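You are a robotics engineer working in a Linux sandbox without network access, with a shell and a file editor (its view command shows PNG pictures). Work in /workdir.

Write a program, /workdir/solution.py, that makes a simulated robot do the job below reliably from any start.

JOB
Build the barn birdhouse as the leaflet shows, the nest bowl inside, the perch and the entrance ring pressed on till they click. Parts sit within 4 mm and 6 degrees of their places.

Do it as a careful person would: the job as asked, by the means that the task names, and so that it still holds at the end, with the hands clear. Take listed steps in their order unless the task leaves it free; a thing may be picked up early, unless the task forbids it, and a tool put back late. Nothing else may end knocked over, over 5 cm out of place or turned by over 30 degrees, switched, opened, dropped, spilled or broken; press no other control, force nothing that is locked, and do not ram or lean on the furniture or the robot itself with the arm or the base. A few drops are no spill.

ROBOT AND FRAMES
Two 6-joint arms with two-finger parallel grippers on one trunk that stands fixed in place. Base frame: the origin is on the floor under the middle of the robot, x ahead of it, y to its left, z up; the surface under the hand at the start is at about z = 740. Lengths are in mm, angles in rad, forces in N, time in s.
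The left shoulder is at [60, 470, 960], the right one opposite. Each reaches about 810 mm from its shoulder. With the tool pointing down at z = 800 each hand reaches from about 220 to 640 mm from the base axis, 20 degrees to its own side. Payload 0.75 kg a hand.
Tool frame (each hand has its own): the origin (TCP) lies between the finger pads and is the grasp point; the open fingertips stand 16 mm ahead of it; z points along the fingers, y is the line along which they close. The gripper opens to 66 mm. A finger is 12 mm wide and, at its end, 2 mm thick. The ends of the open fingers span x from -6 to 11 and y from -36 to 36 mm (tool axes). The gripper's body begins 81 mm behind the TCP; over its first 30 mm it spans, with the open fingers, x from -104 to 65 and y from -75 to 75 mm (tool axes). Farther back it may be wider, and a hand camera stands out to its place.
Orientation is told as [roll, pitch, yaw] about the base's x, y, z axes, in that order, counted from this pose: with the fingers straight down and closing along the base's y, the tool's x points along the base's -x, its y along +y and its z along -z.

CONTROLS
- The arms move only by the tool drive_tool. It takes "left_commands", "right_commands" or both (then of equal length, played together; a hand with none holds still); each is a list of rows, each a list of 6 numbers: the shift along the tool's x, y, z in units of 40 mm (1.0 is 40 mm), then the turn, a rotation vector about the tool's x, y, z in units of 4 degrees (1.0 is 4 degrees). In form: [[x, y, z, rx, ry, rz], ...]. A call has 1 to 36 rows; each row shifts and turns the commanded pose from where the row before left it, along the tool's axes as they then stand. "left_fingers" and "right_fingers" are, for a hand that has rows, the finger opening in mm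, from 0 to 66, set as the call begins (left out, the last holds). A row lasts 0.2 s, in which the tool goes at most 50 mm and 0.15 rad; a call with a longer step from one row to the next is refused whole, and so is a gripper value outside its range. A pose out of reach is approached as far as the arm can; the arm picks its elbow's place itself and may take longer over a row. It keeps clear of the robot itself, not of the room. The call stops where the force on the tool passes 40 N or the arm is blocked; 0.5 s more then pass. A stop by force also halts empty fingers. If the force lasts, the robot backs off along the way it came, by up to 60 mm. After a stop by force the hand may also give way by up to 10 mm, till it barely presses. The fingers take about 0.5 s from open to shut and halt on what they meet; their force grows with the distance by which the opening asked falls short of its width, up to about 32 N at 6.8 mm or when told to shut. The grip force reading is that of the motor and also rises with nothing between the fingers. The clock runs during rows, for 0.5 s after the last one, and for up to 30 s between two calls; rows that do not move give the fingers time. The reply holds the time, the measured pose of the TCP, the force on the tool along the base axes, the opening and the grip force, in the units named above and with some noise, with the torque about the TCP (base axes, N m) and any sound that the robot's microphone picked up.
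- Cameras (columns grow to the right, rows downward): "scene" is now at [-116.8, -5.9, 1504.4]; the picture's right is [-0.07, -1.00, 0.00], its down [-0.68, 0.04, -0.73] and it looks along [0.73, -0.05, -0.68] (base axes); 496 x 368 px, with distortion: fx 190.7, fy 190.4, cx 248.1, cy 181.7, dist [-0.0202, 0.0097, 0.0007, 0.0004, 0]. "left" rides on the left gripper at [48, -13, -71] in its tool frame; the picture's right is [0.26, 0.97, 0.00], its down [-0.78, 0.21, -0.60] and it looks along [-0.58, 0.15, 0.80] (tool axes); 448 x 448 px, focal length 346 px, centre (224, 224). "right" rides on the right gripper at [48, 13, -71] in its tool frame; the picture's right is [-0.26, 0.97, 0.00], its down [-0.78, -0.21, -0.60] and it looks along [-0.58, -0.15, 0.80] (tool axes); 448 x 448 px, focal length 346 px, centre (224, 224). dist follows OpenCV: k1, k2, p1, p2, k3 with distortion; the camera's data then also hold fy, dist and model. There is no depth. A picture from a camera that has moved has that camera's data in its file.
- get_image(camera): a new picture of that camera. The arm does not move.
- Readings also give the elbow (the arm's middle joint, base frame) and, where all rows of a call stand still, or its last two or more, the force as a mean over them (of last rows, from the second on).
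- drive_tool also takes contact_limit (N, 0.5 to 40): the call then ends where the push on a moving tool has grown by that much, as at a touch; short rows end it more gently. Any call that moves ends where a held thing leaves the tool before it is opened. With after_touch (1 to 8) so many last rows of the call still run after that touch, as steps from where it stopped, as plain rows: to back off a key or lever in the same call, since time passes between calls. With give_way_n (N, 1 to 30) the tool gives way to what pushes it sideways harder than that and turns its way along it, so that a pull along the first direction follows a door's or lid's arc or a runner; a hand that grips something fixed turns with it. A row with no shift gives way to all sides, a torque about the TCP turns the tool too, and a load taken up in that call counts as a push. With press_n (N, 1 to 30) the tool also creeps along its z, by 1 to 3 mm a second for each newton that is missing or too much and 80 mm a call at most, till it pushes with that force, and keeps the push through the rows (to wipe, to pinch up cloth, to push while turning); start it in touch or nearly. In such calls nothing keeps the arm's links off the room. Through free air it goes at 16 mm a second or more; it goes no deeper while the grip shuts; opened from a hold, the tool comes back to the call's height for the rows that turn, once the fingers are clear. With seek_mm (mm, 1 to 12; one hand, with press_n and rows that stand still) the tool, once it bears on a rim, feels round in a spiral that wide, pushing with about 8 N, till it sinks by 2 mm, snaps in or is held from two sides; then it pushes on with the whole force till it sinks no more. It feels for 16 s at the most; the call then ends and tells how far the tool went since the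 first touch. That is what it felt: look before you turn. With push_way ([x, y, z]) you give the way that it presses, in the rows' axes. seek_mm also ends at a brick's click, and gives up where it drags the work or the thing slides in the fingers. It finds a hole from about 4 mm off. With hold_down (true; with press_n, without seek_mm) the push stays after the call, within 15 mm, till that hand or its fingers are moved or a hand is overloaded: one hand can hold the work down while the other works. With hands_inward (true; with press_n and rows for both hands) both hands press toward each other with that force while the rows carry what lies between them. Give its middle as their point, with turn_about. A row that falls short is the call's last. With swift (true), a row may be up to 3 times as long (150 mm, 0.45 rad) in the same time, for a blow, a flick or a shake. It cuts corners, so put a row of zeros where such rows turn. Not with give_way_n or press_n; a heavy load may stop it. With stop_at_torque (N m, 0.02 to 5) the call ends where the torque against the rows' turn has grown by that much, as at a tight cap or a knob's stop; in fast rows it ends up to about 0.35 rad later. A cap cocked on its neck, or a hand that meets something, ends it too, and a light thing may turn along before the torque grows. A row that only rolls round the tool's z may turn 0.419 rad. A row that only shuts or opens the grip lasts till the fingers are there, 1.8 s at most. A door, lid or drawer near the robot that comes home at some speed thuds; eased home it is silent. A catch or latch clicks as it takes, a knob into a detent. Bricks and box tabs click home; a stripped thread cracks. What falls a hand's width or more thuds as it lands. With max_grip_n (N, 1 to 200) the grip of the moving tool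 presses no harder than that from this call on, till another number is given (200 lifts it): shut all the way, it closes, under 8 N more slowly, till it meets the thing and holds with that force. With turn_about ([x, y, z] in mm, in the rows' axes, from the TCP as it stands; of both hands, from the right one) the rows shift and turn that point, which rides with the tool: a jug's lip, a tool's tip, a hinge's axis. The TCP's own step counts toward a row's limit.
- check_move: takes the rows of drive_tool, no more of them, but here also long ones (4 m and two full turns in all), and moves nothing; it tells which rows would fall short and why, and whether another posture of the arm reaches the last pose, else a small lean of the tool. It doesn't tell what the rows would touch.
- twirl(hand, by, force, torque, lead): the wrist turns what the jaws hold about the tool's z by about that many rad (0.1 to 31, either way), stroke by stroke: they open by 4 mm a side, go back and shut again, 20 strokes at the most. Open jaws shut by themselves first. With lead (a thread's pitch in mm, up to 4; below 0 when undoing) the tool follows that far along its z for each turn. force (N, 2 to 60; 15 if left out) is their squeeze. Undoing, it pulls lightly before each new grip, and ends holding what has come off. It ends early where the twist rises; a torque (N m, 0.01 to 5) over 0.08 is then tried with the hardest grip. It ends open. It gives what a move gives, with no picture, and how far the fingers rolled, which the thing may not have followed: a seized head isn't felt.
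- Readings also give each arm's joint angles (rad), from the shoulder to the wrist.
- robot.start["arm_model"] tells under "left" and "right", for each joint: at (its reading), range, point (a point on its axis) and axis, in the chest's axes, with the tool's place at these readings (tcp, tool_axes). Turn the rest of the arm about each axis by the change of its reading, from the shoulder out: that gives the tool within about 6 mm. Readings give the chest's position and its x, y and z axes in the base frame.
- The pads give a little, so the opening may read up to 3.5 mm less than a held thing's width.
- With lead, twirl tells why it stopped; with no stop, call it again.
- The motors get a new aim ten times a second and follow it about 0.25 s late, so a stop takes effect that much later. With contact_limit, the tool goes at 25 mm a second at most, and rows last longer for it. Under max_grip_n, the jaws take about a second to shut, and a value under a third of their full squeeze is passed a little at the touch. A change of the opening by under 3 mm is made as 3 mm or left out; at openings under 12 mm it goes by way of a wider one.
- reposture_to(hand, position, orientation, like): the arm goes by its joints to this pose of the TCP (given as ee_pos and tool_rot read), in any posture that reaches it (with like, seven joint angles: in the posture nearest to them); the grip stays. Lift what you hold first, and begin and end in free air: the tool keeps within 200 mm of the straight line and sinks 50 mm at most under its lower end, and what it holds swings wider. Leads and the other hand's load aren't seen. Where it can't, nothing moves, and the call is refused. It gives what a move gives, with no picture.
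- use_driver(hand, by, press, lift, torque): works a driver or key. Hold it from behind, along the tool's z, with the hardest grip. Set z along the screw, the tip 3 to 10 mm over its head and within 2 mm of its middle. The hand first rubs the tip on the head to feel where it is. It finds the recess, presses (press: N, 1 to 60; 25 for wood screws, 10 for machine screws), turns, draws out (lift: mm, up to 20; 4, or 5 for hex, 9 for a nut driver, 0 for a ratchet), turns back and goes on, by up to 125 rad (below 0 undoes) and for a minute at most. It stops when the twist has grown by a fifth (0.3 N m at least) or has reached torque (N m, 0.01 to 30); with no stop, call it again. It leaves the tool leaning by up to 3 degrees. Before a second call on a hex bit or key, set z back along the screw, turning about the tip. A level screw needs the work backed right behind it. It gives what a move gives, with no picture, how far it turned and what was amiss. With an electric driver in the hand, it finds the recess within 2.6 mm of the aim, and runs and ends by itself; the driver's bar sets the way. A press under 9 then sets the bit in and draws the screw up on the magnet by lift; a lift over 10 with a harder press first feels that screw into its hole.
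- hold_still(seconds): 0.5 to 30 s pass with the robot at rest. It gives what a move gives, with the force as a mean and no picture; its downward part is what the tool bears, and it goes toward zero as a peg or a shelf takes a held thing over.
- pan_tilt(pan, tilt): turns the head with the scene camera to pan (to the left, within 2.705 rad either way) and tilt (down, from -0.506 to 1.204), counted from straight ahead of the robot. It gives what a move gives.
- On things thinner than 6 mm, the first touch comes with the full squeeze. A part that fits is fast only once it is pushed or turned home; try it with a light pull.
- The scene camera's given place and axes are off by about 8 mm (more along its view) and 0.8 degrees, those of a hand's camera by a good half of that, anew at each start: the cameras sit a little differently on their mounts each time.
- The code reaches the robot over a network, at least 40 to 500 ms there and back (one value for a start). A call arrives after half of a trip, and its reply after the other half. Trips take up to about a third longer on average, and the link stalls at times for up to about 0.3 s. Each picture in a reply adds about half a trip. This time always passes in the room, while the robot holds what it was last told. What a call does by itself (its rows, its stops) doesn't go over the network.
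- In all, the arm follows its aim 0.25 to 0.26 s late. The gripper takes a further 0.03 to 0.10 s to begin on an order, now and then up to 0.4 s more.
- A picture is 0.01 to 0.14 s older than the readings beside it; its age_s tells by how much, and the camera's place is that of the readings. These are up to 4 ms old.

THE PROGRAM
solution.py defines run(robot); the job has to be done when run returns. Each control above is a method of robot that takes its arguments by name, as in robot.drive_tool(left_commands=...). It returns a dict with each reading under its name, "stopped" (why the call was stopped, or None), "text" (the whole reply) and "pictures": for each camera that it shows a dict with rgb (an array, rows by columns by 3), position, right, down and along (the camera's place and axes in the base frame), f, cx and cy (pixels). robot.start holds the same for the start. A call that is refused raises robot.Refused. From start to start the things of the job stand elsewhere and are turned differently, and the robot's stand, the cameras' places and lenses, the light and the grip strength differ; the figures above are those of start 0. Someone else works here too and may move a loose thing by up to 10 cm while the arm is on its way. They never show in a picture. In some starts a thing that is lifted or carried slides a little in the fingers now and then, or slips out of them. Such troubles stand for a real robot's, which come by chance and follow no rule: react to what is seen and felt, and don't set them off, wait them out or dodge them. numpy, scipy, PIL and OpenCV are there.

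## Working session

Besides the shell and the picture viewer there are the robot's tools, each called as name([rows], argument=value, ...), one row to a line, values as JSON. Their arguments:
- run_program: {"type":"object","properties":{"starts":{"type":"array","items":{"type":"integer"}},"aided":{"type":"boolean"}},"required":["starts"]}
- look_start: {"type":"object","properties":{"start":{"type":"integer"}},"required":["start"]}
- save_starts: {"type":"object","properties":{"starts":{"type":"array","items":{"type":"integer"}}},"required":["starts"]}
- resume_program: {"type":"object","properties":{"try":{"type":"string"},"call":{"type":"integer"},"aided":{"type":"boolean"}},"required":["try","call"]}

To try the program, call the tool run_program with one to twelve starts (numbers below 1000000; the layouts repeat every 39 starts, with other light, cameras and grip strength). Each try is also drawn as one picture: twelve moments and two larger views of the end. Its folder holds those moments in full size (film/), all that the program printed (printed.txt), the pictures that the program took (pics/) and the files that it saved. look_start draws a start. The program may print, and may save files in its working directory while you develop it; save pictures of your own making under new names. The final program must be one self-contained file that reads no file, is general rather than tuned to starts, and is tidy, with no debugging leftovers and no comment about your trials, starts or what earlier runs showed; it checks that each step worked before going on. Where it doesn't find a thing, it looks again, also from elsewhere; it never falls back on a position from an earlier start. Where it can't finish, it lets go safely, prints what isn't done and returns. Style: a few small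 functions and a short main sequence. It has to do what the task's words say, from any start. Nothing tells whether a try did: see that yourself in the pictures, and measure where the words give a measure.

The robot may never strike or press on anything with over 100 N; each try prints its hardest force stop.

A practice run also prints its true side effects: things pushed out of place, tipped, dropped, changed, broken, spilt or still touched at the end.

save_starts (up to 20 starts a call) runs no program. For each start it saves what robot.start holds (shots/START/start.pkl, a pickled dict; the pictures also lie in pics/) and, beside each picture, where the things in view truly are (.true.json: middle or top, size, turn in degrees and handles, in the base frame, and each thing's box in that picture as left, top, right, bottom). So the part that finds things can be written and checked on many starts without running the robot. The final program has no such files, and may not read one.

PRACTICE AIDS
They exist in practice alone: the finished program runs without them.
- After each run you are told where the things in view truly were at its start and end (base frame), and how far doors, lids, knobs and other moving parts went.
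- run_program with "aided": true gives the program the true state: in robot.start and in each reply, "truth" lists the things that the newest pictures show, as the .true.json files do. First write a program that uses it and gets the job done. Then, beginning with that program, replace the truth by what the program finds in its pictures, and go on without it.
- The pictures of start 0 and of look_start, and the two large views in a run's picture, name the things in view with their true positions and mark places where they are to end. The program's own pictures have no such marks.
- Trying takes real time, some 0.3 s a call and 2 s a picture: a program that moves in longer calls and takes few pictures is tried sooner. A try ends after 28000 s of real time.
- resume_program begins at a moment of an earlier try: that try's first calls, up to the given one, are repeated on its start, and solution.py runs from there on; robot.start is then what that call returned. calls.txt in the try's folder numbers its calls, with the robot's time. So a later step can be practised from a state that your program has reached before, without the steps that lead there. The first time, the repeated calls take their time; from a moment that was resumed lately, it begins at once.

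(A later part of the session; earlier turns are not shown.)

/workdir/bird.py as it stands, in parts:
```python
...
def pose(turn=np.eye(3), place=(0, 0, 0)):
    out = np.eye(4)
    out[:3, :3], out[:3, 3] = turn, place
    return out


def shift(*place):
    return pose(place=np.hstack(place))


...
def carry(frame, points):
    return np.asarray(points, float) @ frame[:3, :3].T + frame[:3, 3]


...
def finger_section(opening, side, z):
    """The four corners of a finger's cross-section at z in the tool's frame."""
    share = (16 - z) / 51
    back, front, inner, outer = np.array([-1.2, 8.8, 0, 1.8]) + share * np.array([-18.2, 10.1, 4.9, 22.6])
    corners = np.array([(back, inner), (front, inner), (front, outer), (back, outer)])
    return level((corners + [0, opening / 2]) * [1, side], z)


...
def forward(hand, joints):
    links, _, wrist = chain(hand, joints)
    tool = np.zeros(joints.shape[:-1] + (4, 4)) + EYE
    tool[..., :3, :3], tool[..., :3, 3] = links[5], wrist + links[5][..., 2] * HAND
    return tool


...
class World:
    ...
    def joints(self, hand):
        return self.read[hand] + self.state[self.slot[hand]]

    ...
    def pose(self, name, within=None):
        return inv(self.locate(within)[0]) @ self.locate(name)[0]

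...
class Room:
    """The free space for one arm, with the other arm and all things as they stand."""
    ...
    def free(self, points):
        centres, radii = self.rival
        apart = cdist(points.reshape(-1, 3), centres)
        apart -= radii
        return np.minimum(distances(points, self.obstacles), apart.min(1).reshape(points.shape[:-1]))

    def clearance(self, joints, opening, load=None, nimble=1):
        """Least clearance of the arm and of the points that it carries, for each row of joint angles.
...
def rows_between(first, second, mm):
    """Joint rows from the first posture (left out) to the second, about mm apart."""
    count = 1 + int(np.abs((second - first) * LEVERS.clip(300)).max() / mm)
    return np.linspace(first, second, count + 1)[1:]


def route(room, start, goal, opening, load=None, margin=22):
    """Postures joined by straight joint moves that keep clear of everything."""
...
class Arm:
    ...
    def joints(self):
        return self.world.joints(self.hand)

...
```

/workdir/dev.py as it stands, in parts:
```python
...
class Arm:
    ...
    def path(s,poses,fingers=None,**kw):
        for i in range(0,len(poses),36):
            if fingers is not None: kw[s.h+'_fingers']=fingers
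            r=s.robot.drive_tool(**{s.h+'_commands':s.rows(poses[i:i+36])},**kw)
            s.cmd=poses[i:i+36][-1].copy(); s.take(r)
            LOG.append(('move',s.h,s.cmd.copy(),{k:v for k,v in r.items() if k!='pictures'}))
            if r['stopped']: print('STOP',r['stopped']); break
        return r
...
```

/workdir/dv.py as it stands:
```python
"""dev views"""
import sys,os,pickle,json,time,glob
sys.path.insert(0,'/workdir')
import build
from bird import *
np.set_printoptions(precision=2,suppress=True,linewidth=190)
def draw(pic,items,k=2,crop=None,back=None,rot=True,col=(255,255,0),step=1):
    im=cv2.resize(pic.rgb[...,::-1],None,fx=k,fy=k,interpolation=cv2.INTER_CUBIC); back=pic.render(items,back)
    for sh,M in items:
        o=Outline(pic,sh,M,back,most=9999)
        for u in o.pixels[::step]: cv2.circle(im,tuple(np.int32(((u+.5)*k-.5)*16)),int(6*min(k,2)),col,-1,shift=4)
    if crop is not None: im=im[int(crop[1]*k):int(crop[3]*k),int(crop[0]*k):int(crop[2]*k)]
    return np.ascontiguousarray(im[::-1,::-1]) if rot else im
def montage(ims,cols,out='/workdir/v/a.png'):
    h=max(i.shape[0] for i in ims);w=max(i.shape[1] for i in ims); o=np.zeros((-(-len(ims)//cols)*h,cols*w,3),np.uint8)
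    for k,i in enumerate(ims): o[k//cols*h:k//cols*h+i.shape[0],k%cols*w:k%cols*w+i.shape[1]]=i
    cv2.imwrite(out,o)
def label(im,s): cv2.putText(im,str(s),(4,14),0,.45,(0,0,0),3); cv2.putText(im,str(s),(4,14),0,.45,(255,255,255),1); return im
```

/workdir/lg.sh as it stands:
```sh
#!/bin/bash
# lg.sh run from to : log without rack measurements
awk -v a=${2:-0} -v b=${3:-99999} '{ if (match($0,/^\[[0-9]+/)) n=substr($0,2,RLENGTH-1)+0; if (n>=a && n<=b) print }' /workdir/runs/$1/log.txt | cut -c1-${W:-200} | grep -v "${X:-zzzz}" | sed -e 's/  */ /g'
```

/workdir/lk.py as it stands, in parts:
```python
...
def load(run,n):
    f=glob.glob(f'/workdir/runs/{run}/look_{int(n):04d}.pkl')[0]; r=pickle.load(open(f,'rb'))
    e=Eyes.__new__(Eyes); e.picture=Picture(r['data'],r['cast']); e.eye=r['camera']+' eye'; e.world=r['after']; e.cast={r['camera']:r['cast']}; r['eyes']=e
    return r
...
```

View /workdir/v/a.png

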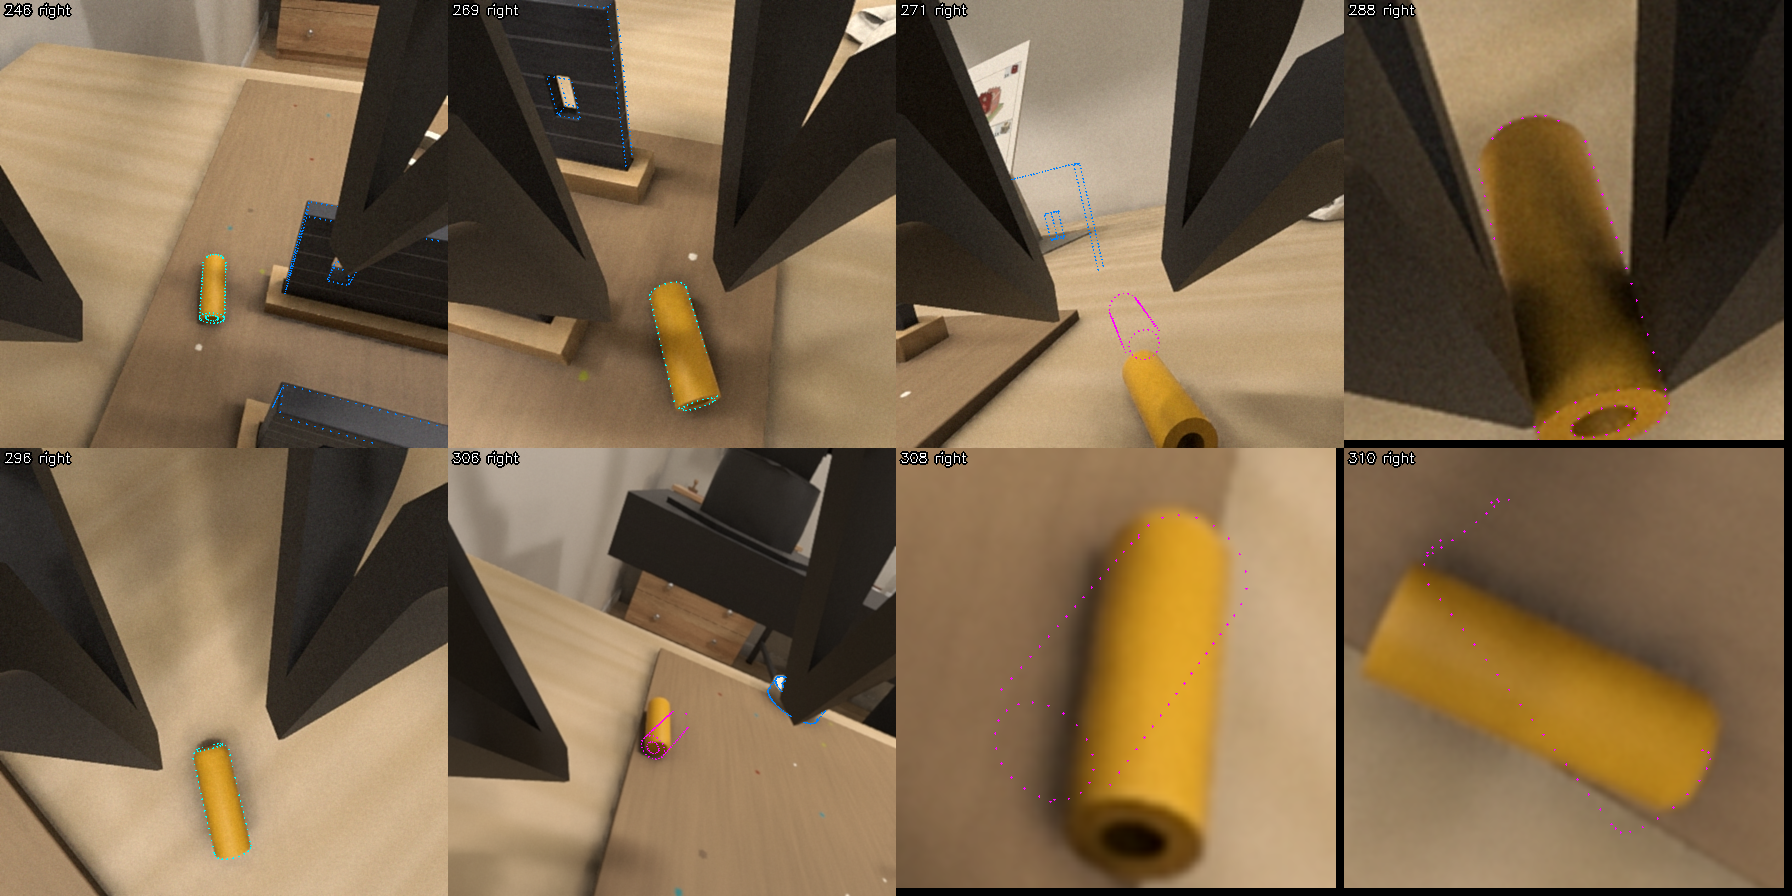

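```bash
cd /workdir && awk '$1>=268 && $1<=275' runs/030_start103/moves.txt | cut -c1-150; grep -a '^ *27[01]\b' runs/030_start103/calls.txt | cut -c1-300; ls runs/030_start103 | grep -v look_ | tr '\n' ' '; python - <<'EOF'
import sys; sys.path.insert(0,'/workdir')
from lk import *
r=load('030_start103',269); w=r['after']; q0=w.joints('right'); q1=load('030_start103',271)['before'].joints('right')
room=Room(w,'right'); way=route(room,q0,q1,29)
for a,b in zip(way,way[1:]):
    rows=rows_between(a,b,30); print(forward('right',rows)[:,:3,3].round(0).tolist(),room.clearance(rows,29).round(0))
EOF
```

```text
268 557.0 drive_tool right 8 [ 565.3 -384.3  797.7] F [-1. -2. -4.] w 28.3 q [0.165, 0.917, 1.173, 0.009, 1.006, -0.37]
270 564.0 drive_tool right 27 [ 516.8 -415.   792.3] F [1. 0. 2.] w 28.6 q [-0.053, 0.692, 1.988, 2.148, 0.492, -2.604]
272 571.7 drive_tool right 33 [ 508.8 -430.7  964. ] F [-1.  1. -5.] w 65.5 q [-0.163, 0.337, 1.692, 0.807, 0.884, 1.186]
274 579.1 drive_tool right 29 [ 441.1 -463.9  805.2] F [ 2. -1.  2.] w 65.5 q [-0.321, 0.575, 2.102, 1.479, 0.687, -2.012]
270 564.0 s drive_tool
271 564.1 s get_image
calls.txt ck_0042.pkl ck_0065.pkl ck_0092.pkl ck_0123.pkl ck_0159.pkl ck_0195.pkl ck_0241.pkl film film.png log.txt moves.txt pics printed.txt solution.py [[546.0, -364.0, 793.0], [528.0, -347.0, 791.0], [511.0, -331.0, 790.0], [494.0, -315.0, 791.0], [479.0, -300.0, 793.0], [464.0, -286.0, 796.0], [450.0, -273.0, 800.0], [438.0, -260.0, 805.0], [427.0, -249.0, 810.0], [417.0, -239.0, 816.0], [408.0, -230.0, 821.0], [400.0, -222.0, 827.0], [393.0, -216.0, 833.0], [388.0, -211.0, 839.0], [383.0, -208.0, 844.0]] [ 6. 12. 14. 14. 22. 25. 21. 24. 29. 35. 41. 48. 54. 59. 60.]
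[[398.0, -216.0, 841.0], [412.0, -225.0, 838.0], [426.0, -236.0, 835.0], [439.0, -248.0, 832.0], [451.0, -261.0, 829.0], [463.0, -274.0, 826.0], [473.0, -289.0, 822.0], [483.0, -304.0, 818.0], [491.0, -320.0, 814.0], [499.0, -337.0, 810.0], [505.0, -353.0, 806.0], [509.0, -371.0, 801.0], [513.0, -388.0, 797.0], [515.0, -406.0, 792.0]] [59. 48. 37. 26. 22. 30. 31. 43. 46. 39. 36. 35. 28. 30.]
```

View /workdir/runs/030_start103/film.png

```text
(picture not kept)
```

```bash
cd /workdir && cat > t10.py <<'EOF'
from lk import *
r=load('030_start103',269); w=r['after']; q0=w.joints('right'); q1=load('030_start103',271)['before'].joints('right')
room=Room(w,'right'); way=route(room,q0,q1,29)
rows=rows_between(way[0],way[1],5)[:36]
pts=[]
for side in (-1,1):
    for z in range(16,-71,-3):
        c=finger_section(29,side,z)
        for i in range(4): pts+=list(np.linspace(c[i-1],c[i],10))
pts=np.array(pts)
print([round(float(room.free(carry(T,pts)).min())) for T in forward('right',rows)])
print(room.clearance(rows,29).round(0))
print(w.pose('first panel')[:3,3], w.pose('vane')[:3,3])
EOF
python t10.py
```

```text
[-2, -1, -1, 0, 2, 5, 7, 10, 13, 15, 14, 12, 10, 9, 8, 9, 10, 10, 11, 12, 12, 13, 13, 14, 15, 16, 17, 18, 20, 21, 22, 24, 25, 26, 26, 25]
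[-1.  2.  3.  0.  3.  6.  8. 11. 14. 16. 14. 12. 10.  9.  8. 10. 12. 14. 14. 14. 14. 15. 14. 14. 15. 16. 18. 20. 22. 22. 23. 24. 25. 26. 26. 25.]
[ 558.06 -271.07  783.28] [ 472.7  -218.11  758.9 ]
```

```bash
cd /workdir && X='\] \+[lrs] \(first\|second\|vane\|bowl\|cupola\|hat\|beam\)\|^ \|^Trace\|settle' W=110 ./lg.sh 030_start111 111 135 | head -24; for s in 80 99; do grep -a -B4 'TROUBLE the cupola' runs/030_start$s/log.txt | cut -c1-100; done; python lk.py 030_start111 $(grep -a 'far wall: NO' runs/030_start111/log.txt | sed 's/\[\([0-9]*\).*/\1/' | awk '$1>111' | head -2) 030_start80 $(grep -a 'TROUBLE the cupola' runs/030_start80/log.txt | sed 's/\[\([0-9]*\).*/\1/') 030_start99 $(grep -a 'TROUBLE the cupola' runs/030_start99/log.txt | sed 's/\[\([0-9]*\).*/\1/') c=4
```

```text
[111 324s] r floor: ok q0.61 f0.63 n312 s0.9 d0.3/0.1
[111 324s] sight [ 0.3 0.4 -12.5 0.05 0.08 -0.07] 12.5
[111 324s] off bowl 1.6 0.1
[111 324s] == checkpoint bowl
[111 324s] plan far wall left 10.7 z [ 0.64 -0. -0.77]
[114 335s] l far wall: NO q0.09 f0.01 n181 s2.3 d4.4/1.7 x4
[114 335s] TROUBLE the far wall is not where it was
[116 341s] l far wall: ok q0.79 f0.84 n324 s1.8 d2.8/0.7
[116 341s] plan far wall left 10.7 z [ 0.64 -0. -0.77]
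[118 346s] l far wall: NO q0.08 f0.01 n184 s2.9 d5.3/2.0 x4
[118 346s] TROUBLE the far wall is not where it was
[120 352s] l far wall: ok q0.80 f0.82 n324 s1.7 d2.6/0.8
[120 352s] plan far wall left 10.7 z [ 0.64 -0. -0.77]
[122 358s] l far wall: ok q0.29 f0.78 n181 s2.2 d0.8/0.4
[124 361s] l far wall: ok q0.32 f0.79 n353 s1.6 d0.4/0.4
[127 368s] gripped far wall 7.0 [ 0.46 0.27 -0.57 -0.56 0.09 -0.02]
[129 371s] l far wall: ok q0.49 f0.73 n334 s1.0 d2.4/1.0
[129 371s] in hand far wall 7.0 [-0.66 0.33 2.56 0.83 -0.01 0.46]
[132 383s] r floor: ok q0.66 f0.74 n282 s1.5 d0.8/0.1
[132 383s] r far wall: ok q0.57 f0.79 n355 s3.0 d3.0/0.7
[133 383s] l floor: ok q0.70 f0.74 n223 s1.7 d0.4/0.1
[133 383s] l far wall: ok q0.44 f0.78 n322 s0.7 d0.1/0.1
[133 383s] sight [ 2.01 6.06 21.79 1.23 0.24 -0.21] -22.3
[650 1169s] off second panel 1.5 0.4
[650 1169s] == checkpoint second panel
[650 1169s] plan cupola left 10.3 z [ 0.    0.5  -0.87]
[654 1184s]     l cupola: NO q0.03 f0.23 n119 s0.5 d0.2/0.1
[654 1184s] TROUBLE the cupola is not where it was
[585 1346s] off second panel 1.2 0.5
[585 1346s] == checkpoint second panel
[585 1346s] plan cupola left 9.8 z [-0.   -0.34 -0.94]
[588 1362s]     l cupola: NO q0.03 f0.16 n103 s0.8 d0.5/0.2
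[588 1362s] TROUBLE the cupola is not where it was
```

View /workdir/v/a.png

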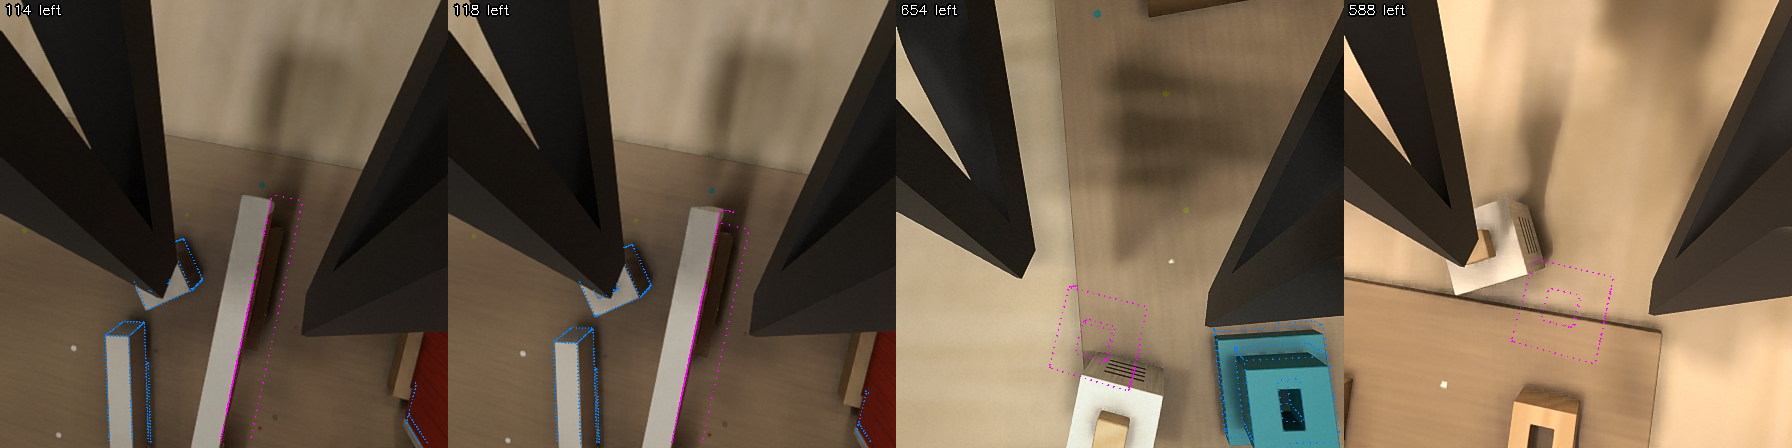

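```bash
cd /workdir && cat > ro.sh <<'EOF'
#!/bin/bash
# ro.sh run from to: compact fitting trace
./lg.sh $1 $2 $3 | grep -a 'hover\|slide\|sight\|TROUBLE\|lean\|off \|in hand\|gripped\|plan\|NO\|!!' | sed -e 's/ [0-9]*s\]/]/' -e 's/\([0-9]\.[0-9]\)[0-9]/\1/g' -e 's/\[ /[/' -e 's/ \]/]/' | cut -c1-${C:-90}
EOF
chmod +x ro.sh; ./ro.sh 030_start86 398 560 | head -75
```

```text
[398] r far wall: NO q0.0 f0.0 n6 s0.0 d0.0/0.0
[398] r near wall: NO q0.0 f0.0 n2 s0.0 d0.0/0.0
[398] r flower gable: NO q0.0 f0.0 n0 s0.0 d0.0/0.0
[398] sight [-0.2 0.5 -5.4 -0.1 -0.1 0.0] 5.4
[398] plan beam left 10.4 z [0. 0.5 -0.8]
[407] gripped beam 13.0 [0.2 -0.5 0.3 0.2 -0.0 -0.1]
[409] in hand beam 13.0 [-0.3 0.5 0.0 -3.0 -1.3 -1.4]
[412] r far wall: NO q0.2 f0.4 n130 s0.4 d0.1/0.1
[412] r perch: NO q0.3 f0.7 n13 s0.3 d0.2/0.1
[412] r beam: NO q0.2 f0.4 n300 s4.2 d2.6/5.3
[413] l flower gable: NO q0.3 f0.2 n38 s2.5 d0.3/0.3
[413] l perch: NO q0.0 f0.0 n0 s0.0 d0.0/0.0
[413] l ring: NO q0.8 f0.8 n10 s0.4 d0.1/0.1
[413] sight [-1.2 -0.1 19.6 -1.6 0.2 -0.5] -21.1
[415] hover [0.0 0.0 6.4 -0.0 -0.8 -0.0] -6.6
[416] r far wall: NO q0.2 f0.3 n97 s0.7 d0.3/0.2
[416] r perch: NO q0.3 f0.7 n13 s0.2 d0.2/0.0
[416] r beam: NO q0.2 f0.3 n300 s3.5 d2.5/3.8
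[417] l flower gable: NO q0.2 f0.3 n28 s1.2 d0.2/0.2
[417] l perch: NO q0.0 f0.0 n0 s0.0 d0.0/0.0
[417] l ring: NO q0.0 f0.0 n0 s0.0 d0.0/0.0
[417] sight [-0.1 -0.3 6.5 -0.5 -0.9 -0.0] -7.0
[419] hover [-0.0 0.0 2.5 0.2 -0.3 0.2] -2.8
[420] slide [0.2 -0.2 -4.5 -0.1 -1.3 -0.1] 4.3
[421] r far wall: NO q0.1 f0.1 n39 s0.3 d0.1/0.1
[421] r perch: NO q0.3 f0.7 n13 s0.6 d0.6/0.1
[421] r beam: NO q0.2 f0.3 n285 s6.0 d3.1/8.0
[422] l flower gable: NO q0.2 f0.2 n29 s0.9 d0.2/0.1
[422] l perch: NO q0.0 f0.0 n0 s0.0 d0.0/0.0
[422] l ring: NO q0.0 f0.0 n0 s0.0 d0.0/0.0
[422] sight [-0.1 0.5 -4.2 5.6 -1.2 0.1] -0.5
[424] r far wall: NO q0.1 f0.1 n39 s0.3 d0.1/0.1
[424] r perch: NO q0.3 f0.7 n13 s0.9 d1.2/0.2
[424] r beam: NO q0.2 f0.3 n296 s1.2 d1.1/0.4
[425] l flower gable: NO q0.3 f0.2 n36 s0.9 d0.1/0.2
[425] l perch: NO q0.0 f0.0 n0 s0.0 d0.0/0.0
[425] l ring: NO q0.0 f0.0 n0 s0.0 d0.0/0.0
[425] sight [-1.2 2.8 2.0 7.3 0.1 0.0] -8.0
[429] hover [-0.1 -0.5 1.6 -0.1 -0.1 0.0] -1.8
[430] slide [0.2 -1.0 1.7 -0.3 -1.1 0.1] -2.1
[431] r far wall: NO q0.1 f0.1 n61 s0.1 d0.0/0.1
[431] r perch: NO q0.2 f0.6 n9 s0.2 d0.1/0.2
[431] r beam: NO q0.2 f0.3 n300 s4.2 d3.1/5.6
[432] l flower gable: NO q0.2 f0.2 n27 s1.7 d0.2/0.3
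[432] l perch: NO q0.0 f0.0 n0 s0.0 d0.0/0.0
[432] l ring: NO q0.0 f0.0 n1 s0.0 d0.0/0.0
[432] sight [0.0 -0.4 1.9 0.1 -1.0 0.3] -2.2
[434] r far wall: NO q0.2 f0.2 n95 s0.5 d0.2/0.1
[434] r perch: NO q0.3 f0.7 n10 s0.3 d0.3/0.2
[434] r beam: NO q0.2 f0.3 n301 s4.2 d3.0/5.5
[435] l flower gable: NO q0.2 f0.2 n42 s2.4 d0.3/0.4
[435] l perch: NO q0.0 f0.0 n0 s0.0 d0.0/0.0
[435] l ring: NO q0.0 f0.0 n1 s0.0 d0.0/0.0
[435] sight [-0.7 -0.8 7.1 0.4 -0.0 0.0] -7.5
[441] hover [0.1 1.2 1.2 -0.0 -0.4 0.] -1.3
[442] slide [0.1 0.0 -1.8 -0.2 -1.4 -0.0] 1.5
[443] r far wall: NO q0.1 f0.1 n43 s0.6 d0.2/0.1
[443] r perch: NO q0.3 f0.6 n12 s0.9 d0.7/0.0
[443] r beam: NO q0.2 f0.3 n291 s3.8 d2.1/5.1
[444] l flower gable: NO q0.2 f0.2 n21 s0.6 d0.1/0.1
[444] l near wall: NO q0.2 f0.4 n270 s0.7 d0.1/0.1
[444] l perch: NO q0.0 f0.0 n0 s0.0 d0.0/0.0
[444] l ring: NO q0.0 f0.0 n0 s0.0 d0.0/0.0
[444] sight [0.0 1.8 -1.7 3.3 -1.3 0.2] -1.2
[446] r far wall: NO q0.1 f0.2 n72 s0.6 d0.2/0.2
[446] r perch: NO q0.3 f0.6 n12 s1.3 d1.6/0.6
[446] r beam: NO q0.1 f0.3 n301 s1.7 d1.4/1.0
[447] l flower gable: NO q0.2 f0.2 n29 s1.8 d0.2/0.2
[447] l perch: NO q0.0 f0.0 n0 s0.0 d0.0/0.0
[447] l ring: NO q0.0 f0.0 n0 s0.0 d0.0/0.0
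[447] sight [0.2 1.9 6.3 4.6 0.0 0.5] -10.1
[451] hover [-0.4 -0.4 2.1 0.0 -0.6 0.1] -2.2
[452] slide [-0.5 -0.3 1.5 -0.3 -2.4 -0.1] -2.1
[453] r far wall: NO q0.1 f0.1 n52 s0.2 d0.1/0.2
[453] r perch: NO q0.3 f0.6 n13 s0.6 d0.6/0.0
```

```bash
cd /workdir && sed -i "s/\\\\|NO\\\\|/\\\\|/" ro.sh; python lk.py 030_start86 409 416 417 421! 422 424! 425 431 c=4; ./ro.sh 030_start86 453 600 | grep -v hover | awk 'NR%2==0' | head -30
```

```text
[455] slide [0.3 -0.9 1.0 -0.1 -0.4 0.0] -1.2
[460] sight [0.2 1.0 6. 1.6 -0.1 0.0] -7.4
[465] sight [0.8 0.4 -1.6 0.8 -2.0 0.9] 0.7
[468] sight [-1.1 0.8 -2.4 2.6 0.3 0.2] 0.3
[474] slide [1.0 -0.0 0.2 -0.3 -2.6 0.3] -0.8
[477] slide [0.2 -0.8 0.3 -0. -0.3 -0.1] -0.4
[482] sight [1.0 0.5 6.3 1.4 -0.1 -0.0] -7.6
[487] sight [0.8 1.0 0.6 -0.0 -2.2 0.3] -0.9
[490] sight [0.1 0.5 0.5 0.4 -0.5 0.1] -0.9
[493] sight [0.7 0.9 0.0 0.9 -0.1 0.1] -0.8
[502] slide [0.4 -1.4 1.0 -0.4 -2.2 0.0] -1.7
[505] slide [0.2 -0.7 -1.0 0. -0.3 -0.2] 1.0
[508] slide [-0.0 -0.4 -1.6 1.7 -0.2 -0.0] 0.2
[512] TROUBLE the beam does not go in
[520] sight [0.2 -0.0 6.7 -0.1 -1.2 0.0] -7.0
[529] sight [0. 0.0 -0.6 1.4 -1.3 0.0] -0.6
[536] slide [0.2 -0.6 -2.5 -0.0 -2.1 0.1] 2.3
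[541] sight [0.1 1.4 9.4 2.8 -0.1 -0.1] -11.8
[548] sight [0.6 0.9 -0.5 1.6 -1.6 0.1] -1.0
[557] slide [-0.2 -2.4 1.4 -0.3 -1.9 0.1] -1.9
[560] slide [1.0 -0.5 1.6 -0.0 -0.2 0.1] -1.8
[565] sight [-1.0 0.4 4.1 -0.0 0.2 -0.1] -4.2
[573] sight [0.4 -2.0 1.1 -0.5 -1.9 -0.0] -1.8
[576] sight [0.1 -2.5 1.5 -0.5 -0.1 -0.1] -2.0
[585] slide [-1.0 -0.8 0.6 -0.4 -2.2 0.3] -1.2
[588] slide [-0.9 -1.6 -3.1 -0.3 0.3 0.3] 2.9
[591] slide [-0.7 -2.4 -6.0 -0.9 0.0 0.5] 5.3
[594] slide [-1.1 -1.8 -7.7 -0.4 0.3 0.1] 7.4
[597] slide [-0.8 -2.5 -9.1 -0.3 0.2 -0.0] 8.8
[599] lean -2.1 [np.float64(54.2), np.float64(-53.4)]
```

View /workdir/v/a.png

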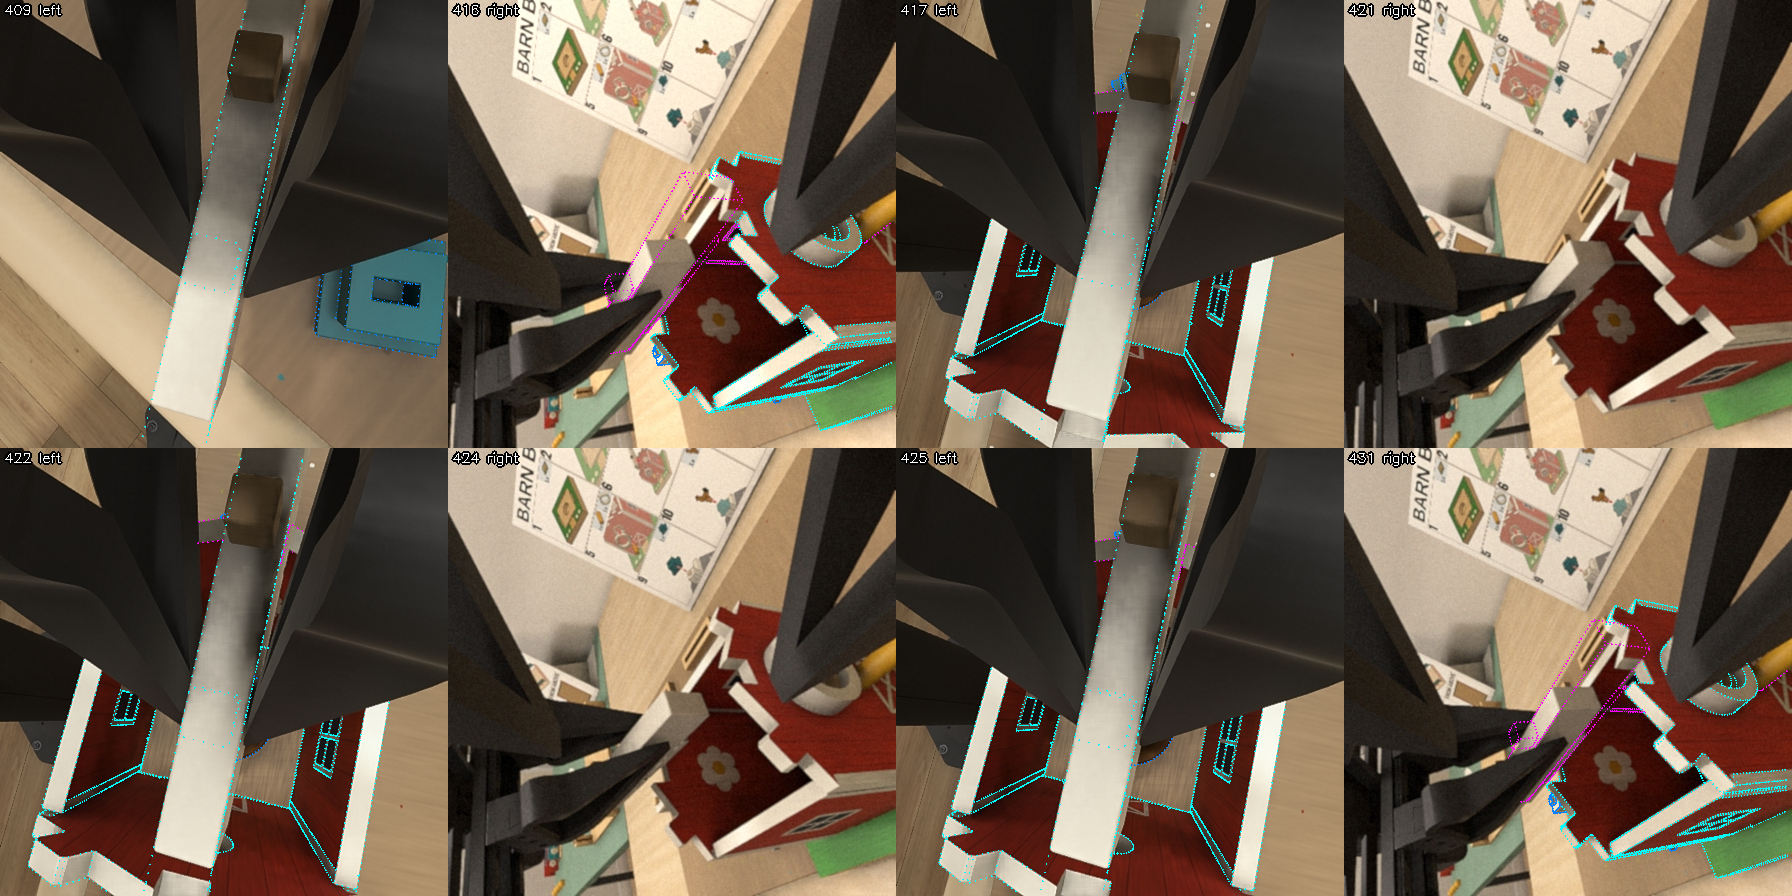

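```bash
cd /workdir && grep -a 'beam' runs/030_start86/log.txt | head -14 | cut -c1-100; python lk.py 030_start86 $(grep -a ' beam: ' runs/030_start86/log.txt | sed 's/\[\([0-9]*\).*/\1/' | awk '$1>398 && $1<409') c=4;  ./ro.sh 030_start88 498 700 | head -60
```

```text
[35 131s]     l spot beam: [362. 193. 748.] yaw 116 (3.2s)
[37 136s]     l beam: ok q0.49 f0.68 n258 s1.9 d2.3/1.2
[398 770s] plan beam left 10.4 z [ 0.    0.5  -0.87]
[401 784s]     l beam: ok q0.48 f0.65 n235 s1.9 d1.0/0.2
[403 786s]     l beam: ok q0.47 f0.56 n234 s1.4 d0.6/0.0
[407 792s] gripped beam 13.0 [ 0.23 -0.51  0.35  0.24 -0.03 -0.14]
[409 794s]     l beam: ok q0.45 f0.40 n249 s1.6 d1.5/3.7
[409 794s] in hand beam 13.0 [-0.36  0.52  0.08 -3.02 -1.34 -1.48]
[412 805s]     r beam: NO q0.26 f0.45 n300 s4.2 d2.6/5.3
[413 805s]     l beam: ok q0.35 f0.49 n251 s1.0 d0.5/2.2
[416 810s]     r beam: NO q0.25 f0.36 n300 s3.5 d2.5/3.8
[417 810s]     l beam: ok q0.34 f0.51 n254 s0.2 d0.2/0.4
[421 817s]     r beam: NO q0.25 f0.38 n285 s6.0 d3.1/8.0
[422 817s]     l beam: ok q0.33 f0.44 n239 s2.9 d1.6/6.0
[498] sight [0.1 1.5 -11.7 -0.2 -0.6 0.1] 11.4
[498] off beam 1.3 0.7
[498] plan first panel right 3.6 z [-0.8 0. -0.5]
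[506] gripped first panel 6.8 [0.4 0.0 2.6 0.0 0.1 -0.0]
[508] in hand first panel 6.8 [-2.4 -0.2 0.6 -0.0 -1.4 -0.4]
[512] sight [-2.6 -3.7 23.7 -0.2 1.3 0.8] -24.1
[515] hover [1.0 -0.3 3.3 -0.8 0.9 -0.3] -4.1
[517] sight [0.5 -0.6 3.2 -1.0 1.0 -0.2] -4.3
[520] hover [-0.2 0.0 2.0 -0.1 0.1 -0.1] -2.1
[521] slide [-0.3 0.1 0.4 -0.0 0.9 -0.2] -0.6
[523] sight [-0.0 -0.5 0.5 -0.0 0.6 -0.2] -0.7
[526] sight [0.5 -1.2 2.6 -0.4 0.1 0.1] -3.0
[530] hover [-0.2 0.5 2.1 -0.0 0.6 -0.1] -2.3
[531] slide [0.7 -0.8 2.7 0.4 1.5 -0.5] -3.3
[533] sight [2.4 1.5 -0.5 -0.5 3.7 -0.2] -0.4
[536] sight [0.7 -0.4 6.7 -0.0 0.2 -0.1] -6.8
[539] hover [-0.3 0.7 2.3 -0.3 0.6 0.0] -2.7
[540] slide [-0.3 0.0 -1.1 -0.0 1.7 -0.4] 0.9
[542] sight [-0.8 0.2 -0.9 -0.2 1.7 -0.0] 0.6
[545] sight [0.6 -0.1 8.4 0.1 -0.1 0.1] -8.6
[553] hover [1.9 -2.4 1.6 -0.1 0.4 -0.3] -1.8
[554] slide [0.4 -0.7 -0.7 -0.0 1.2 -0.2] 0.6
[556] sight [0.4 -0.4 -0.6 0. 1.0 -0.1] 0.5
[557] slide [0.4 0.7 0.2 0.6 -0.2 -0.1] -0.7
[559] sight [-0.1 0.4 0.1 0.5 -0.4 0.0] -0.6
[562] sight [2.3 -0.7 4.8 -0.0 -0.1 -0.3] -4.9
[568] hover [0.1 -0.1 0.3 -0.6 0.6 0.0] -0.9
[569] slide [0.2 0.1 -0.8 -0.2 1.6 -0.2] 0.5
[571] sight [-0.0 -0.1 -0.3 -0.2 1.4 -0.0] 0.1
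[572] slide [-0.7 1.7 0.0 0.3 -0.1 0.1] -0.4
[574] sight [-1.3 1.2 0.0 0.3 -0.2 0.2] -0.3
[577] sight [-0.0 1.0 4.9 0.2 0.5 0.0] -5.2
[584] hover [-0.7 -0.4 3.0 0.0 0.7 -0.2] -3.1
[585] slide [-0.9 -0.0 0.6 -0.2 1.3 -0.1] -1.0
[587] sight [-1.2 -0.2 1.0 -0.1 1.3 -0.3] -1.3
[588] slide [-0.4 -0.0 1.3 0.2 -0.3 -0.0] -1.6
[590] sight [-1.0 -0.2 1.9 0.4 -0.3 -0.1] -2.4
[593] sight [-1.9 0.5 8.3 -0.2 -0.1 0.3] -8.6
[599] hover [-0.3 0.7 3.2 0.0 0.0 0.1] -3.3
[600] slide [1.8 -0.0 1.2 0.1 1.1 -0.3] -1.5
[602] sight [1.1 0.9 1.9 0.2 1.0 -0.4] -2.3
[603] slide [-0.0 0.6 0.6 0.3 -0.1 -0.0] -1.0
[605] sight [-0.2 -1. 0.8 0.3 -0.2 0.1] -1.2
[606] slide [-0.1 -0.1 0.9 0.5 -0.1 -0.1] -1.4
[608] sight [-0.5 -0.4 0.9 0.5 -0.2 -0.0] -1.4
[611] sight [2.4 0.0 1.8 -0.0 0.1 -0.3] -1.9
[617] hover [0.4 -0.9 1.6 0.2 -0.0 -0.0] -1.8
[618] slide [0.8 -2.0 0.2 0.1 0.7 -0.2] -0.5
[620] sight [0.5 -1.5 0.1 0.1 0.6 -0.2] -0.4
[621] slide [1.1 -1.2 -1.1 0.2 -0.1 -0.2] 0.9
[623] sight [0.4 -1.7 -1.0 0.2 -0.1 -0.1] 0.9
[624] slide [-0.5 0.5 -1.5 0.0 -0.3 -0.1] 1.5
[626] sight [-0.1 -0.3 -0.8 0.1 -0.4 0.2] 0.7
[628] TROUBLE the first panel does not go in
[632] sight [-1.6 0.4 24.6 -0.0 0.1 0.5] -24.7
[634] hover [0.1 0.1 8.1 -0.1 0.4 0.0] -8.3
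[636] sight [-0.1 -0.5 8.1 -0.2 0.3 0.] -8.4
[641] hover [0.3 0.2 3.0 0.0 0.2 0.0] -3.1
[642] slide [-0.7 1.3 0.5 0.3 1. -0.2] -0.9
[644] sight [-0.9 0.1 0.6 0.3 0.9 -0.1] -1.1
```

View /workdir/v/a.png

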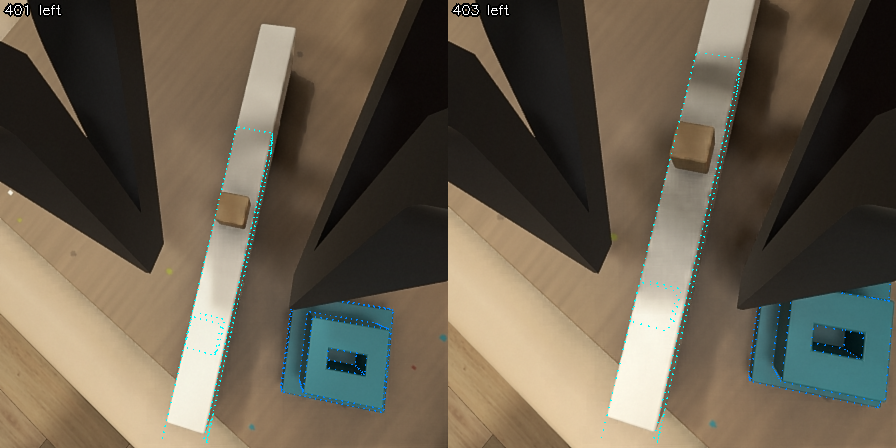

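```bash
cd /workdir && cat > gt.py <<'EOF'
"""gable tops (y offset at z=125) and beam offset at checkpoints or looks"""
from lk import *
def st(w):
    o=[(w.pose(g,'floor')@shift(0,0,125))[1,3]-y for g,y in zip(GABLES,(54,-54))]
    b=w.pose('beam','floor')[:3,3]-[0,0,NOTCH] if w.parent.get('beam')=='floor' else None
    return f"{o[0]:.1f}/{o[1]:.1f}"+(f" b{b[1]:.1f}" if b is not None else '')
run=sys.argv[1]
if len(sys.argv)>3:
    a,b=map(int,sys.argv[2:4]); k=int(sys.argv[4]) if len(sys.argv)>4 else 1
    ns=[n for n in sorted(int(f[-8:-4]) for f in glob.glob(f'runs/{run}/look_*.pkl')) if a<=n<=b]
    ns=[n for n in ns if n+1 not in ns][::k]
    print('; '.join(f"{n}: {st(load(run,n)['after'])}" for n in ns))
else:
    for d in sorted(glob.glob(f'runs/{run}_start*')):
        o=[]
        for f in sorted(glob.glob(d+'/ck_*.pkl'))[6:]:
            o.append(f"{int(f[-8:-4])}: "+st(pickle.load(open(f,'rb')).world))
        print(d.split('start')[1],'; '.join(o[:7]))
EOF
python gt.py 030; python gt.py 030_start88 430 700 2
```

```text
103 241: 1.7/0.3
108 302: 0.4/0.7
111 288: 0.1/0.4; 358: 0.5/-0.0; 417: 0.5/0.1; 513: 0.8/-0.2 b-0.9
78 257: -0.2/-0.4; 328: -0.7/-0.1; 365: 1.4/0.0; 415: 0.7/-0.5 b-0.0; 477: 0.6/0.2 b0.2; 510: -0.6/-0.4 b-0.6; 547: -0.0/-0.3 b-0.7
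80 267: -1.0/0.3; 323: 0.5/0.3; 396: 0.4/-5.3; 478: 5.3/-2.1 b0.5; 613: 0.5/-0.7 b-1.6; 650: -0.3/-0.5 b0.4; 686: 0.2/-0.6 b0.3
83 363: 0.0/-0.4; 436: -0.7/-0.4; 473: 1.1/0.4; 545: 0.7/-1.1 b-1.5; 703: -1.0/-1.2 b-2.0; 748: 1.3/0.4 b-0.1; 778: 0.9/-0.3 b-0.3
84 267: -0.7/0.2; 339: -0.6/-0.5; 384: 1.6/0.7; 437: 0.8/-0.7 b-0.6; 476: 0.0/-0.2 b-0.4; 525: -0.8/-1.1 b-0.6; 557: -0.3/-0.7 b0.3
86 266: 0.5/0.2; 361: -0.2/-0.3; 398: 0.8/0.2
88 326: 0.6/-0.1; 389: 0.9/0.1; 430: 0.8/0.2; 498: 0.9/-6.2 b-1.3
92 314: -1.9/0.5; 382: -1.0/0.3; 425: 4.7/0.3
98 272: 0.1/0.7; 338: 0.2/0.2; 374: 1.1/0.2; 515: 0.1/-2.0 b-1.4; 552: -0.2/-1.1 b-1.1; 600: -0.3/-1.2 b0.6; 645: 0.1/-1.2 b-0.3
99 335: -0.6/0.3; 403: -0.8/0.3; 443: 0.6/0.2; 486: 0.4/-1.4 b-1.2; 532: 0.2/-0.2 b-0.4; 585: -0.1/-0.1 b-0.6; 620: 1.0/-0.2 b-0.6
430: 0.8/0.2; 435: 0.8/0.2; 444: 0.5/-0.1; 454: -0.5/-0.2; 465: 0.4/-0.6; 474: 0.2/-0.4; 488: -3.4/-4.3; 494: 0.7/-6.4; 501: 0.9/-6.2 b-1.3; 508: 0.9/-6.2 b-1.3; 517: 0.8/-6.3 b-1.5; 526: 1.5/-4.8 b-0.8; 536: 0.6/-4.5 b-0.2; 545: 0.3/-5.1 b-1.0; 559: -0.4/-5.8 b-1.8; 571: -1.1/-6.8 b-2.9; 577: -1.3/-6.7 b-3.5; 590: -1.1/-6.7 b-3.9; 602: 0.1/-5.3 b-2.3; 608: -0.2/-4.5 b-2.6; 620: -1.0/-5.4 b-3.7; 626: -1.7/-4.6 b-4.1; 636: -0.5/-3.1 b-2.8; 647: -1.1/-3.8 b-3.5; 658: 1.0/-1.2 b-1.0; 670: 0.6/-1.7 b-1.6; 684: 0.7/-1.1 b-1.1; 697: 0.2/-1.8 b-1.6
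```

```bash
cd /workdir && cat > rp.py <<'EOF'
"""rp.py run from to : per slide -> hover estimate before, sight after"""
import sys,re
run,a,b=sys.argv[1],int(sys.argv[2]),int(sys.argv[3]); out=[]; prev=None
def f(l):
    v=[float(x) for x in re.findall(r'-?\d+\.?\d*',l.split('[',2)[2].split(']')[0])]; return v
for l in open(f'/workdir/runs/{run}/log.txt',errors='ignore'):
    m=re.match(r'\[(\d+) \d+s\] (\w+)',l)
    if not m or not a<=int(m[1])<=b: continue
    k=m[2]
    if k=='hover': v=f(l); hov=f"h({v[0]:.1f},{v[1]:.1f},{v[2]:.1f},y{v[5]:.1f})"
    if k=='sight' and prev=='slide':
        v=f(l); out.append(f"{m[1]} {hov} s({v[0]:.1f},{v[1]:.1f},{v[2]:.1f}|{v[3]:.1f},{v[4]:.1f},{v[5]:.1f})"); hov='  '
    if k in('TROUBLE','lean','off'): out.append(re.sub(r'np.float64|\[\d+ \d+s\] ','',l.strip()))
    if k in('hover','slide','sight'): prev=k
print('\n'.join(out))
EOF
for a in "78 365 415" "80 396 478" "83 473 545" "84 384 437" "88 430 498" "98 374 515" "99 443 486" "111 417 513"; do set -- $a; echo == $1; python rp.py 030_start$1 $(($2+1)) $3; done
```

```text
== 78
391 h(-0.2,0.3,1.4,y0.4) s(0.1,-0.1,-2.3|3.3,-1.0,0.1)
399 h(-0.2,0.2,3.0,y0.0) s(-0.2,-0.4,0.2|-0.2,-1.0,-0.1)
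408 h(-0.5,0.5,2.0,y0.1) s(-0.1,0.5,-2.0|-0.3,-1.3,-0.0)
411    s(0.5,0.8,-9.9|-0.2,-0.1,0.0)
lean 1.1 [(54.5), (-54.1)]
off beam 0.7 0.5
== 80
423 h(-0.1,0.2,1.7,y0.1) s(0.0,0.5,-2.3|2.1,-0.1,0.4)
431 h(0.4,0.2,1.5,y0.2) s(0.4,-0.1,-2.9|2.6,-0.7,0.0)
442 h(-0.1,0.6,3.2,y0.2) s(0.5,0.7,0.2|-0.5,-1.2,0.1)
453 h(0.0,-1.0,2.0,y0.1) s(0.8,-1.3,-2.2|-1.8,-1.3,-0.1)
456    s(0.4,-0.3,-1.9|-1.6,-0.2,-0.1)
465 h(0.1,0.1,1.9,y-0.1) s(1.1,-0.6,-0.7|0.2,-1.3,-0.2)
468    s(0.5,-0.4,-2.9|0.2,-0.3,0.0)
471    s(0.2,-1.1,-9.8|0.1,-0.2,0.1)
lean -3.9 [(55.1), (-60.3)]
474    s(0.5,-0.8,-10.4|0.3,-0.1,0.1)
lean 0.4 [(58.4), (-56.3)]
off beam 1.5 0.3
== 83
498 h(-0.0,0.1,2.7,y0.0) s(0.1,-0.4,-3.3|-3.0,-0.8,0.1)
507 h(-0.0,-0.0,2.7,y-0.0) s(-0.5,-0.4,-0.2|0.2,-0.8,0.1)
518 h(0.4,1.1,1.2,y-0.1) s(0.3,-0.3,-4.0|-3.9,-0.6,-0.1)
529 h(-0.2,-0.3,0.8,y0.1) s(0.3,-0.3,-2.9|3.1,-1.0,0.2)
532    s(0.7,1.8,-6.3|3.4,0.4,0.3)
535    s(0.4,0.5,-10.1|2.5,0.1,0.1)
538    s(0.5,-0.9,-12.5|0.1,-0.1,0.2)
lean -1.5 [(54.0), (-55.3)]
541    s(0.0,0.2,-12.2|0.3,0.2,0.6)
lean 0.6 [(54.0), (-53.3)]
off beam 2.1 0.3
== 84
410 h(0.1,0.1,1.1,y-0.1) s(0.2,-0.0,-2.6|1.9,-0.7,0.0)
421 h(-0.1,-0.4,1.4,y0.1) s(0.7,-1.0,-0.9|0.6,-1.0,-0.2)
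430 h(0.5,0.6,2.3,y-0.0) s(0.1,-0.2,-3.3|-0.4,-0.7,-0.3)
433    s(0.3,-0.9,-9.6|-0.6,-0.2,-0.1)
lean -0.5 [(54.9), (-54.3)]
off beam 1.0 0.6
== 88
454 h(-0.3,-0.3,1.5,y-0.0) s(0.1,-1.4,0.5|0.0,-1.6,0.4)
465 h(0.1,-0.5,2.6,y0.1) s(-0.4,0.1,-0.6|-0.8,-0.2,-0.4)
474 h(-0.4,0.6,1.8,y-0.1) s(0.1,0.2,-1.4|1.6,-0.9,0.3)
488 h(-0.5,-0.1,0.0,y0.3) s(-0.2,0.3,0.6|-0.1,-0.3,0.2)
491    s(-0.4,0.2,-2.5|1.0,0.2,-0.3)
494    s(0.5,1.9,-10.2|0.9,0.0,0.0)
lean -1.2 [(54.7), (-60.4)]
off beam 1.3 0.7
== 98
420 h(-0.0,0.0,1.1,y-0.2) s(-0.6,-0.6,-0.0|0.6,-0.2,0.1)
429 h(-0.1,0.2,1.5,y-0.1) s(-0.2,-1.4,0.7|-0.3,-1.1,0.0)
439 h(0.2,0.2,2.5,y0.1) s(-0.2,0.0,-2.4|3.2,-1.3,0.2)
449 h(-0.1,-1.0,0.8,y0.4) s(-0.2,-1.5,-2.9|3.8,-0.9,0.4)
452    s(-0.1,2.2,-2.2|4.4,0.2,0.0)
463 h(0.1,-0.4,2.6,y0.1) s(0.3,-0.8,-1.0|-1.0,-1.6,0.5)
466    s(0.6,-2.3,1.7|-1.0,-0.7,0.0)
474 h(-0.6,0.0,2.1,y-0.1) s(-0.3,-0.6,-0.2|1.3,-1.7,0.4)
477    s(0.1,-0.5,-0.9|2.2,-0.2,-0.2)
485 h(-0.4,1.4,1.2,y0.1) s(-0.3,0.9,-2.7|3.8,-1.3,0.4)
488    s(0.1,1.1,-0.4|4.2,-0.6,-0.5)
491    s(-0.0,1.9,-1.0|3.9,-0.2,0.5)
499 h(0.1,-1.2,1.3,y0.2) s(0.0,-1.8,-0.9|2.1,-2.0,0.3)
502    s(-0.4,1.7,-4.4|2.9,-0.3,-0.1)
505    s(-0.4,0.0,-9.2|2.4,-0.2,0.5)
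508    s(0.2,0.2,-9.7|2.1,-0.9,-0.4)
511    s(-0.1,-0.6,-11.2|1.0,-0.7,-0.0)
lean -1.4 [(54.6), (-56.0)]
off beam 1.6 0.6
== 99
470 h(-0.4,-0.4,2.1,y-0.1) s(0.0,-1.2,-3.2|1.9,-1.0,-0.1)
473    s(-0.0,-0.9,-5.9|6.1,0.2,0.1)
476    s(0.5,-1.1,-8.2|4.0,-0.3,-0.3)
479    s(0.3,-1.0,-10.8|1.4,-0.6,-0.5)
lean -1.5 [(54.5), (-55.5)]
482    s(0.5,-0.5,-10.6|1.5,-0.4,-0.2)
lean -0.3 [(54.6), (-54.2)]
off beam 1.8 1.0
== 111
444 h(0.3,0.5,1.4,y0.2) s(-0.3,-1.3,0.1|1.1,-1.5,0.2)
455 h(-0.2,-0.5,2.6,y-0.1) s(-0.5,-0.3,0.3|0.2,-0.8,0.0)
464 h(-0.4,0.7,1.4,y0.1) s(-0.5,0.3,0.6|0.1,-0.8,-0.0)
475 h(-0.5,-0.4,2.4,y-0.2) s(0.2,-0.6,-2.5|-3.1,-1.1,0.2)
478    s(-0.3,-0.1,-2.5|-2.6,-0.1,-0.1)
487 h(0.2,-0.2,2.0,y0.2) s(-0.5,-0.4,-0.2|0.2,-0.7,0.1)
490    s(0.0,-0.6,-2.6|1.5,-0.2,-0.2)
500 h(-0.6,0.3,1.1,y-0.1) s(-0.7,0.4,0.4|-0.0,-0.3,-0.0)
503    s(-0.1,-2.0,-3.2|0.7,-0.0,0.1)
506    s(0.0,1.5,-11.2|0.5,-0.0,0.0)
lean 2.0 [(54.8), (-54.0)]
509    s(0.2,-0.9,-9.1|0.9,0.0,-0.2)
lean -0.4 [(55.2), (-54.1)]
off beam 1.1 0.3
```

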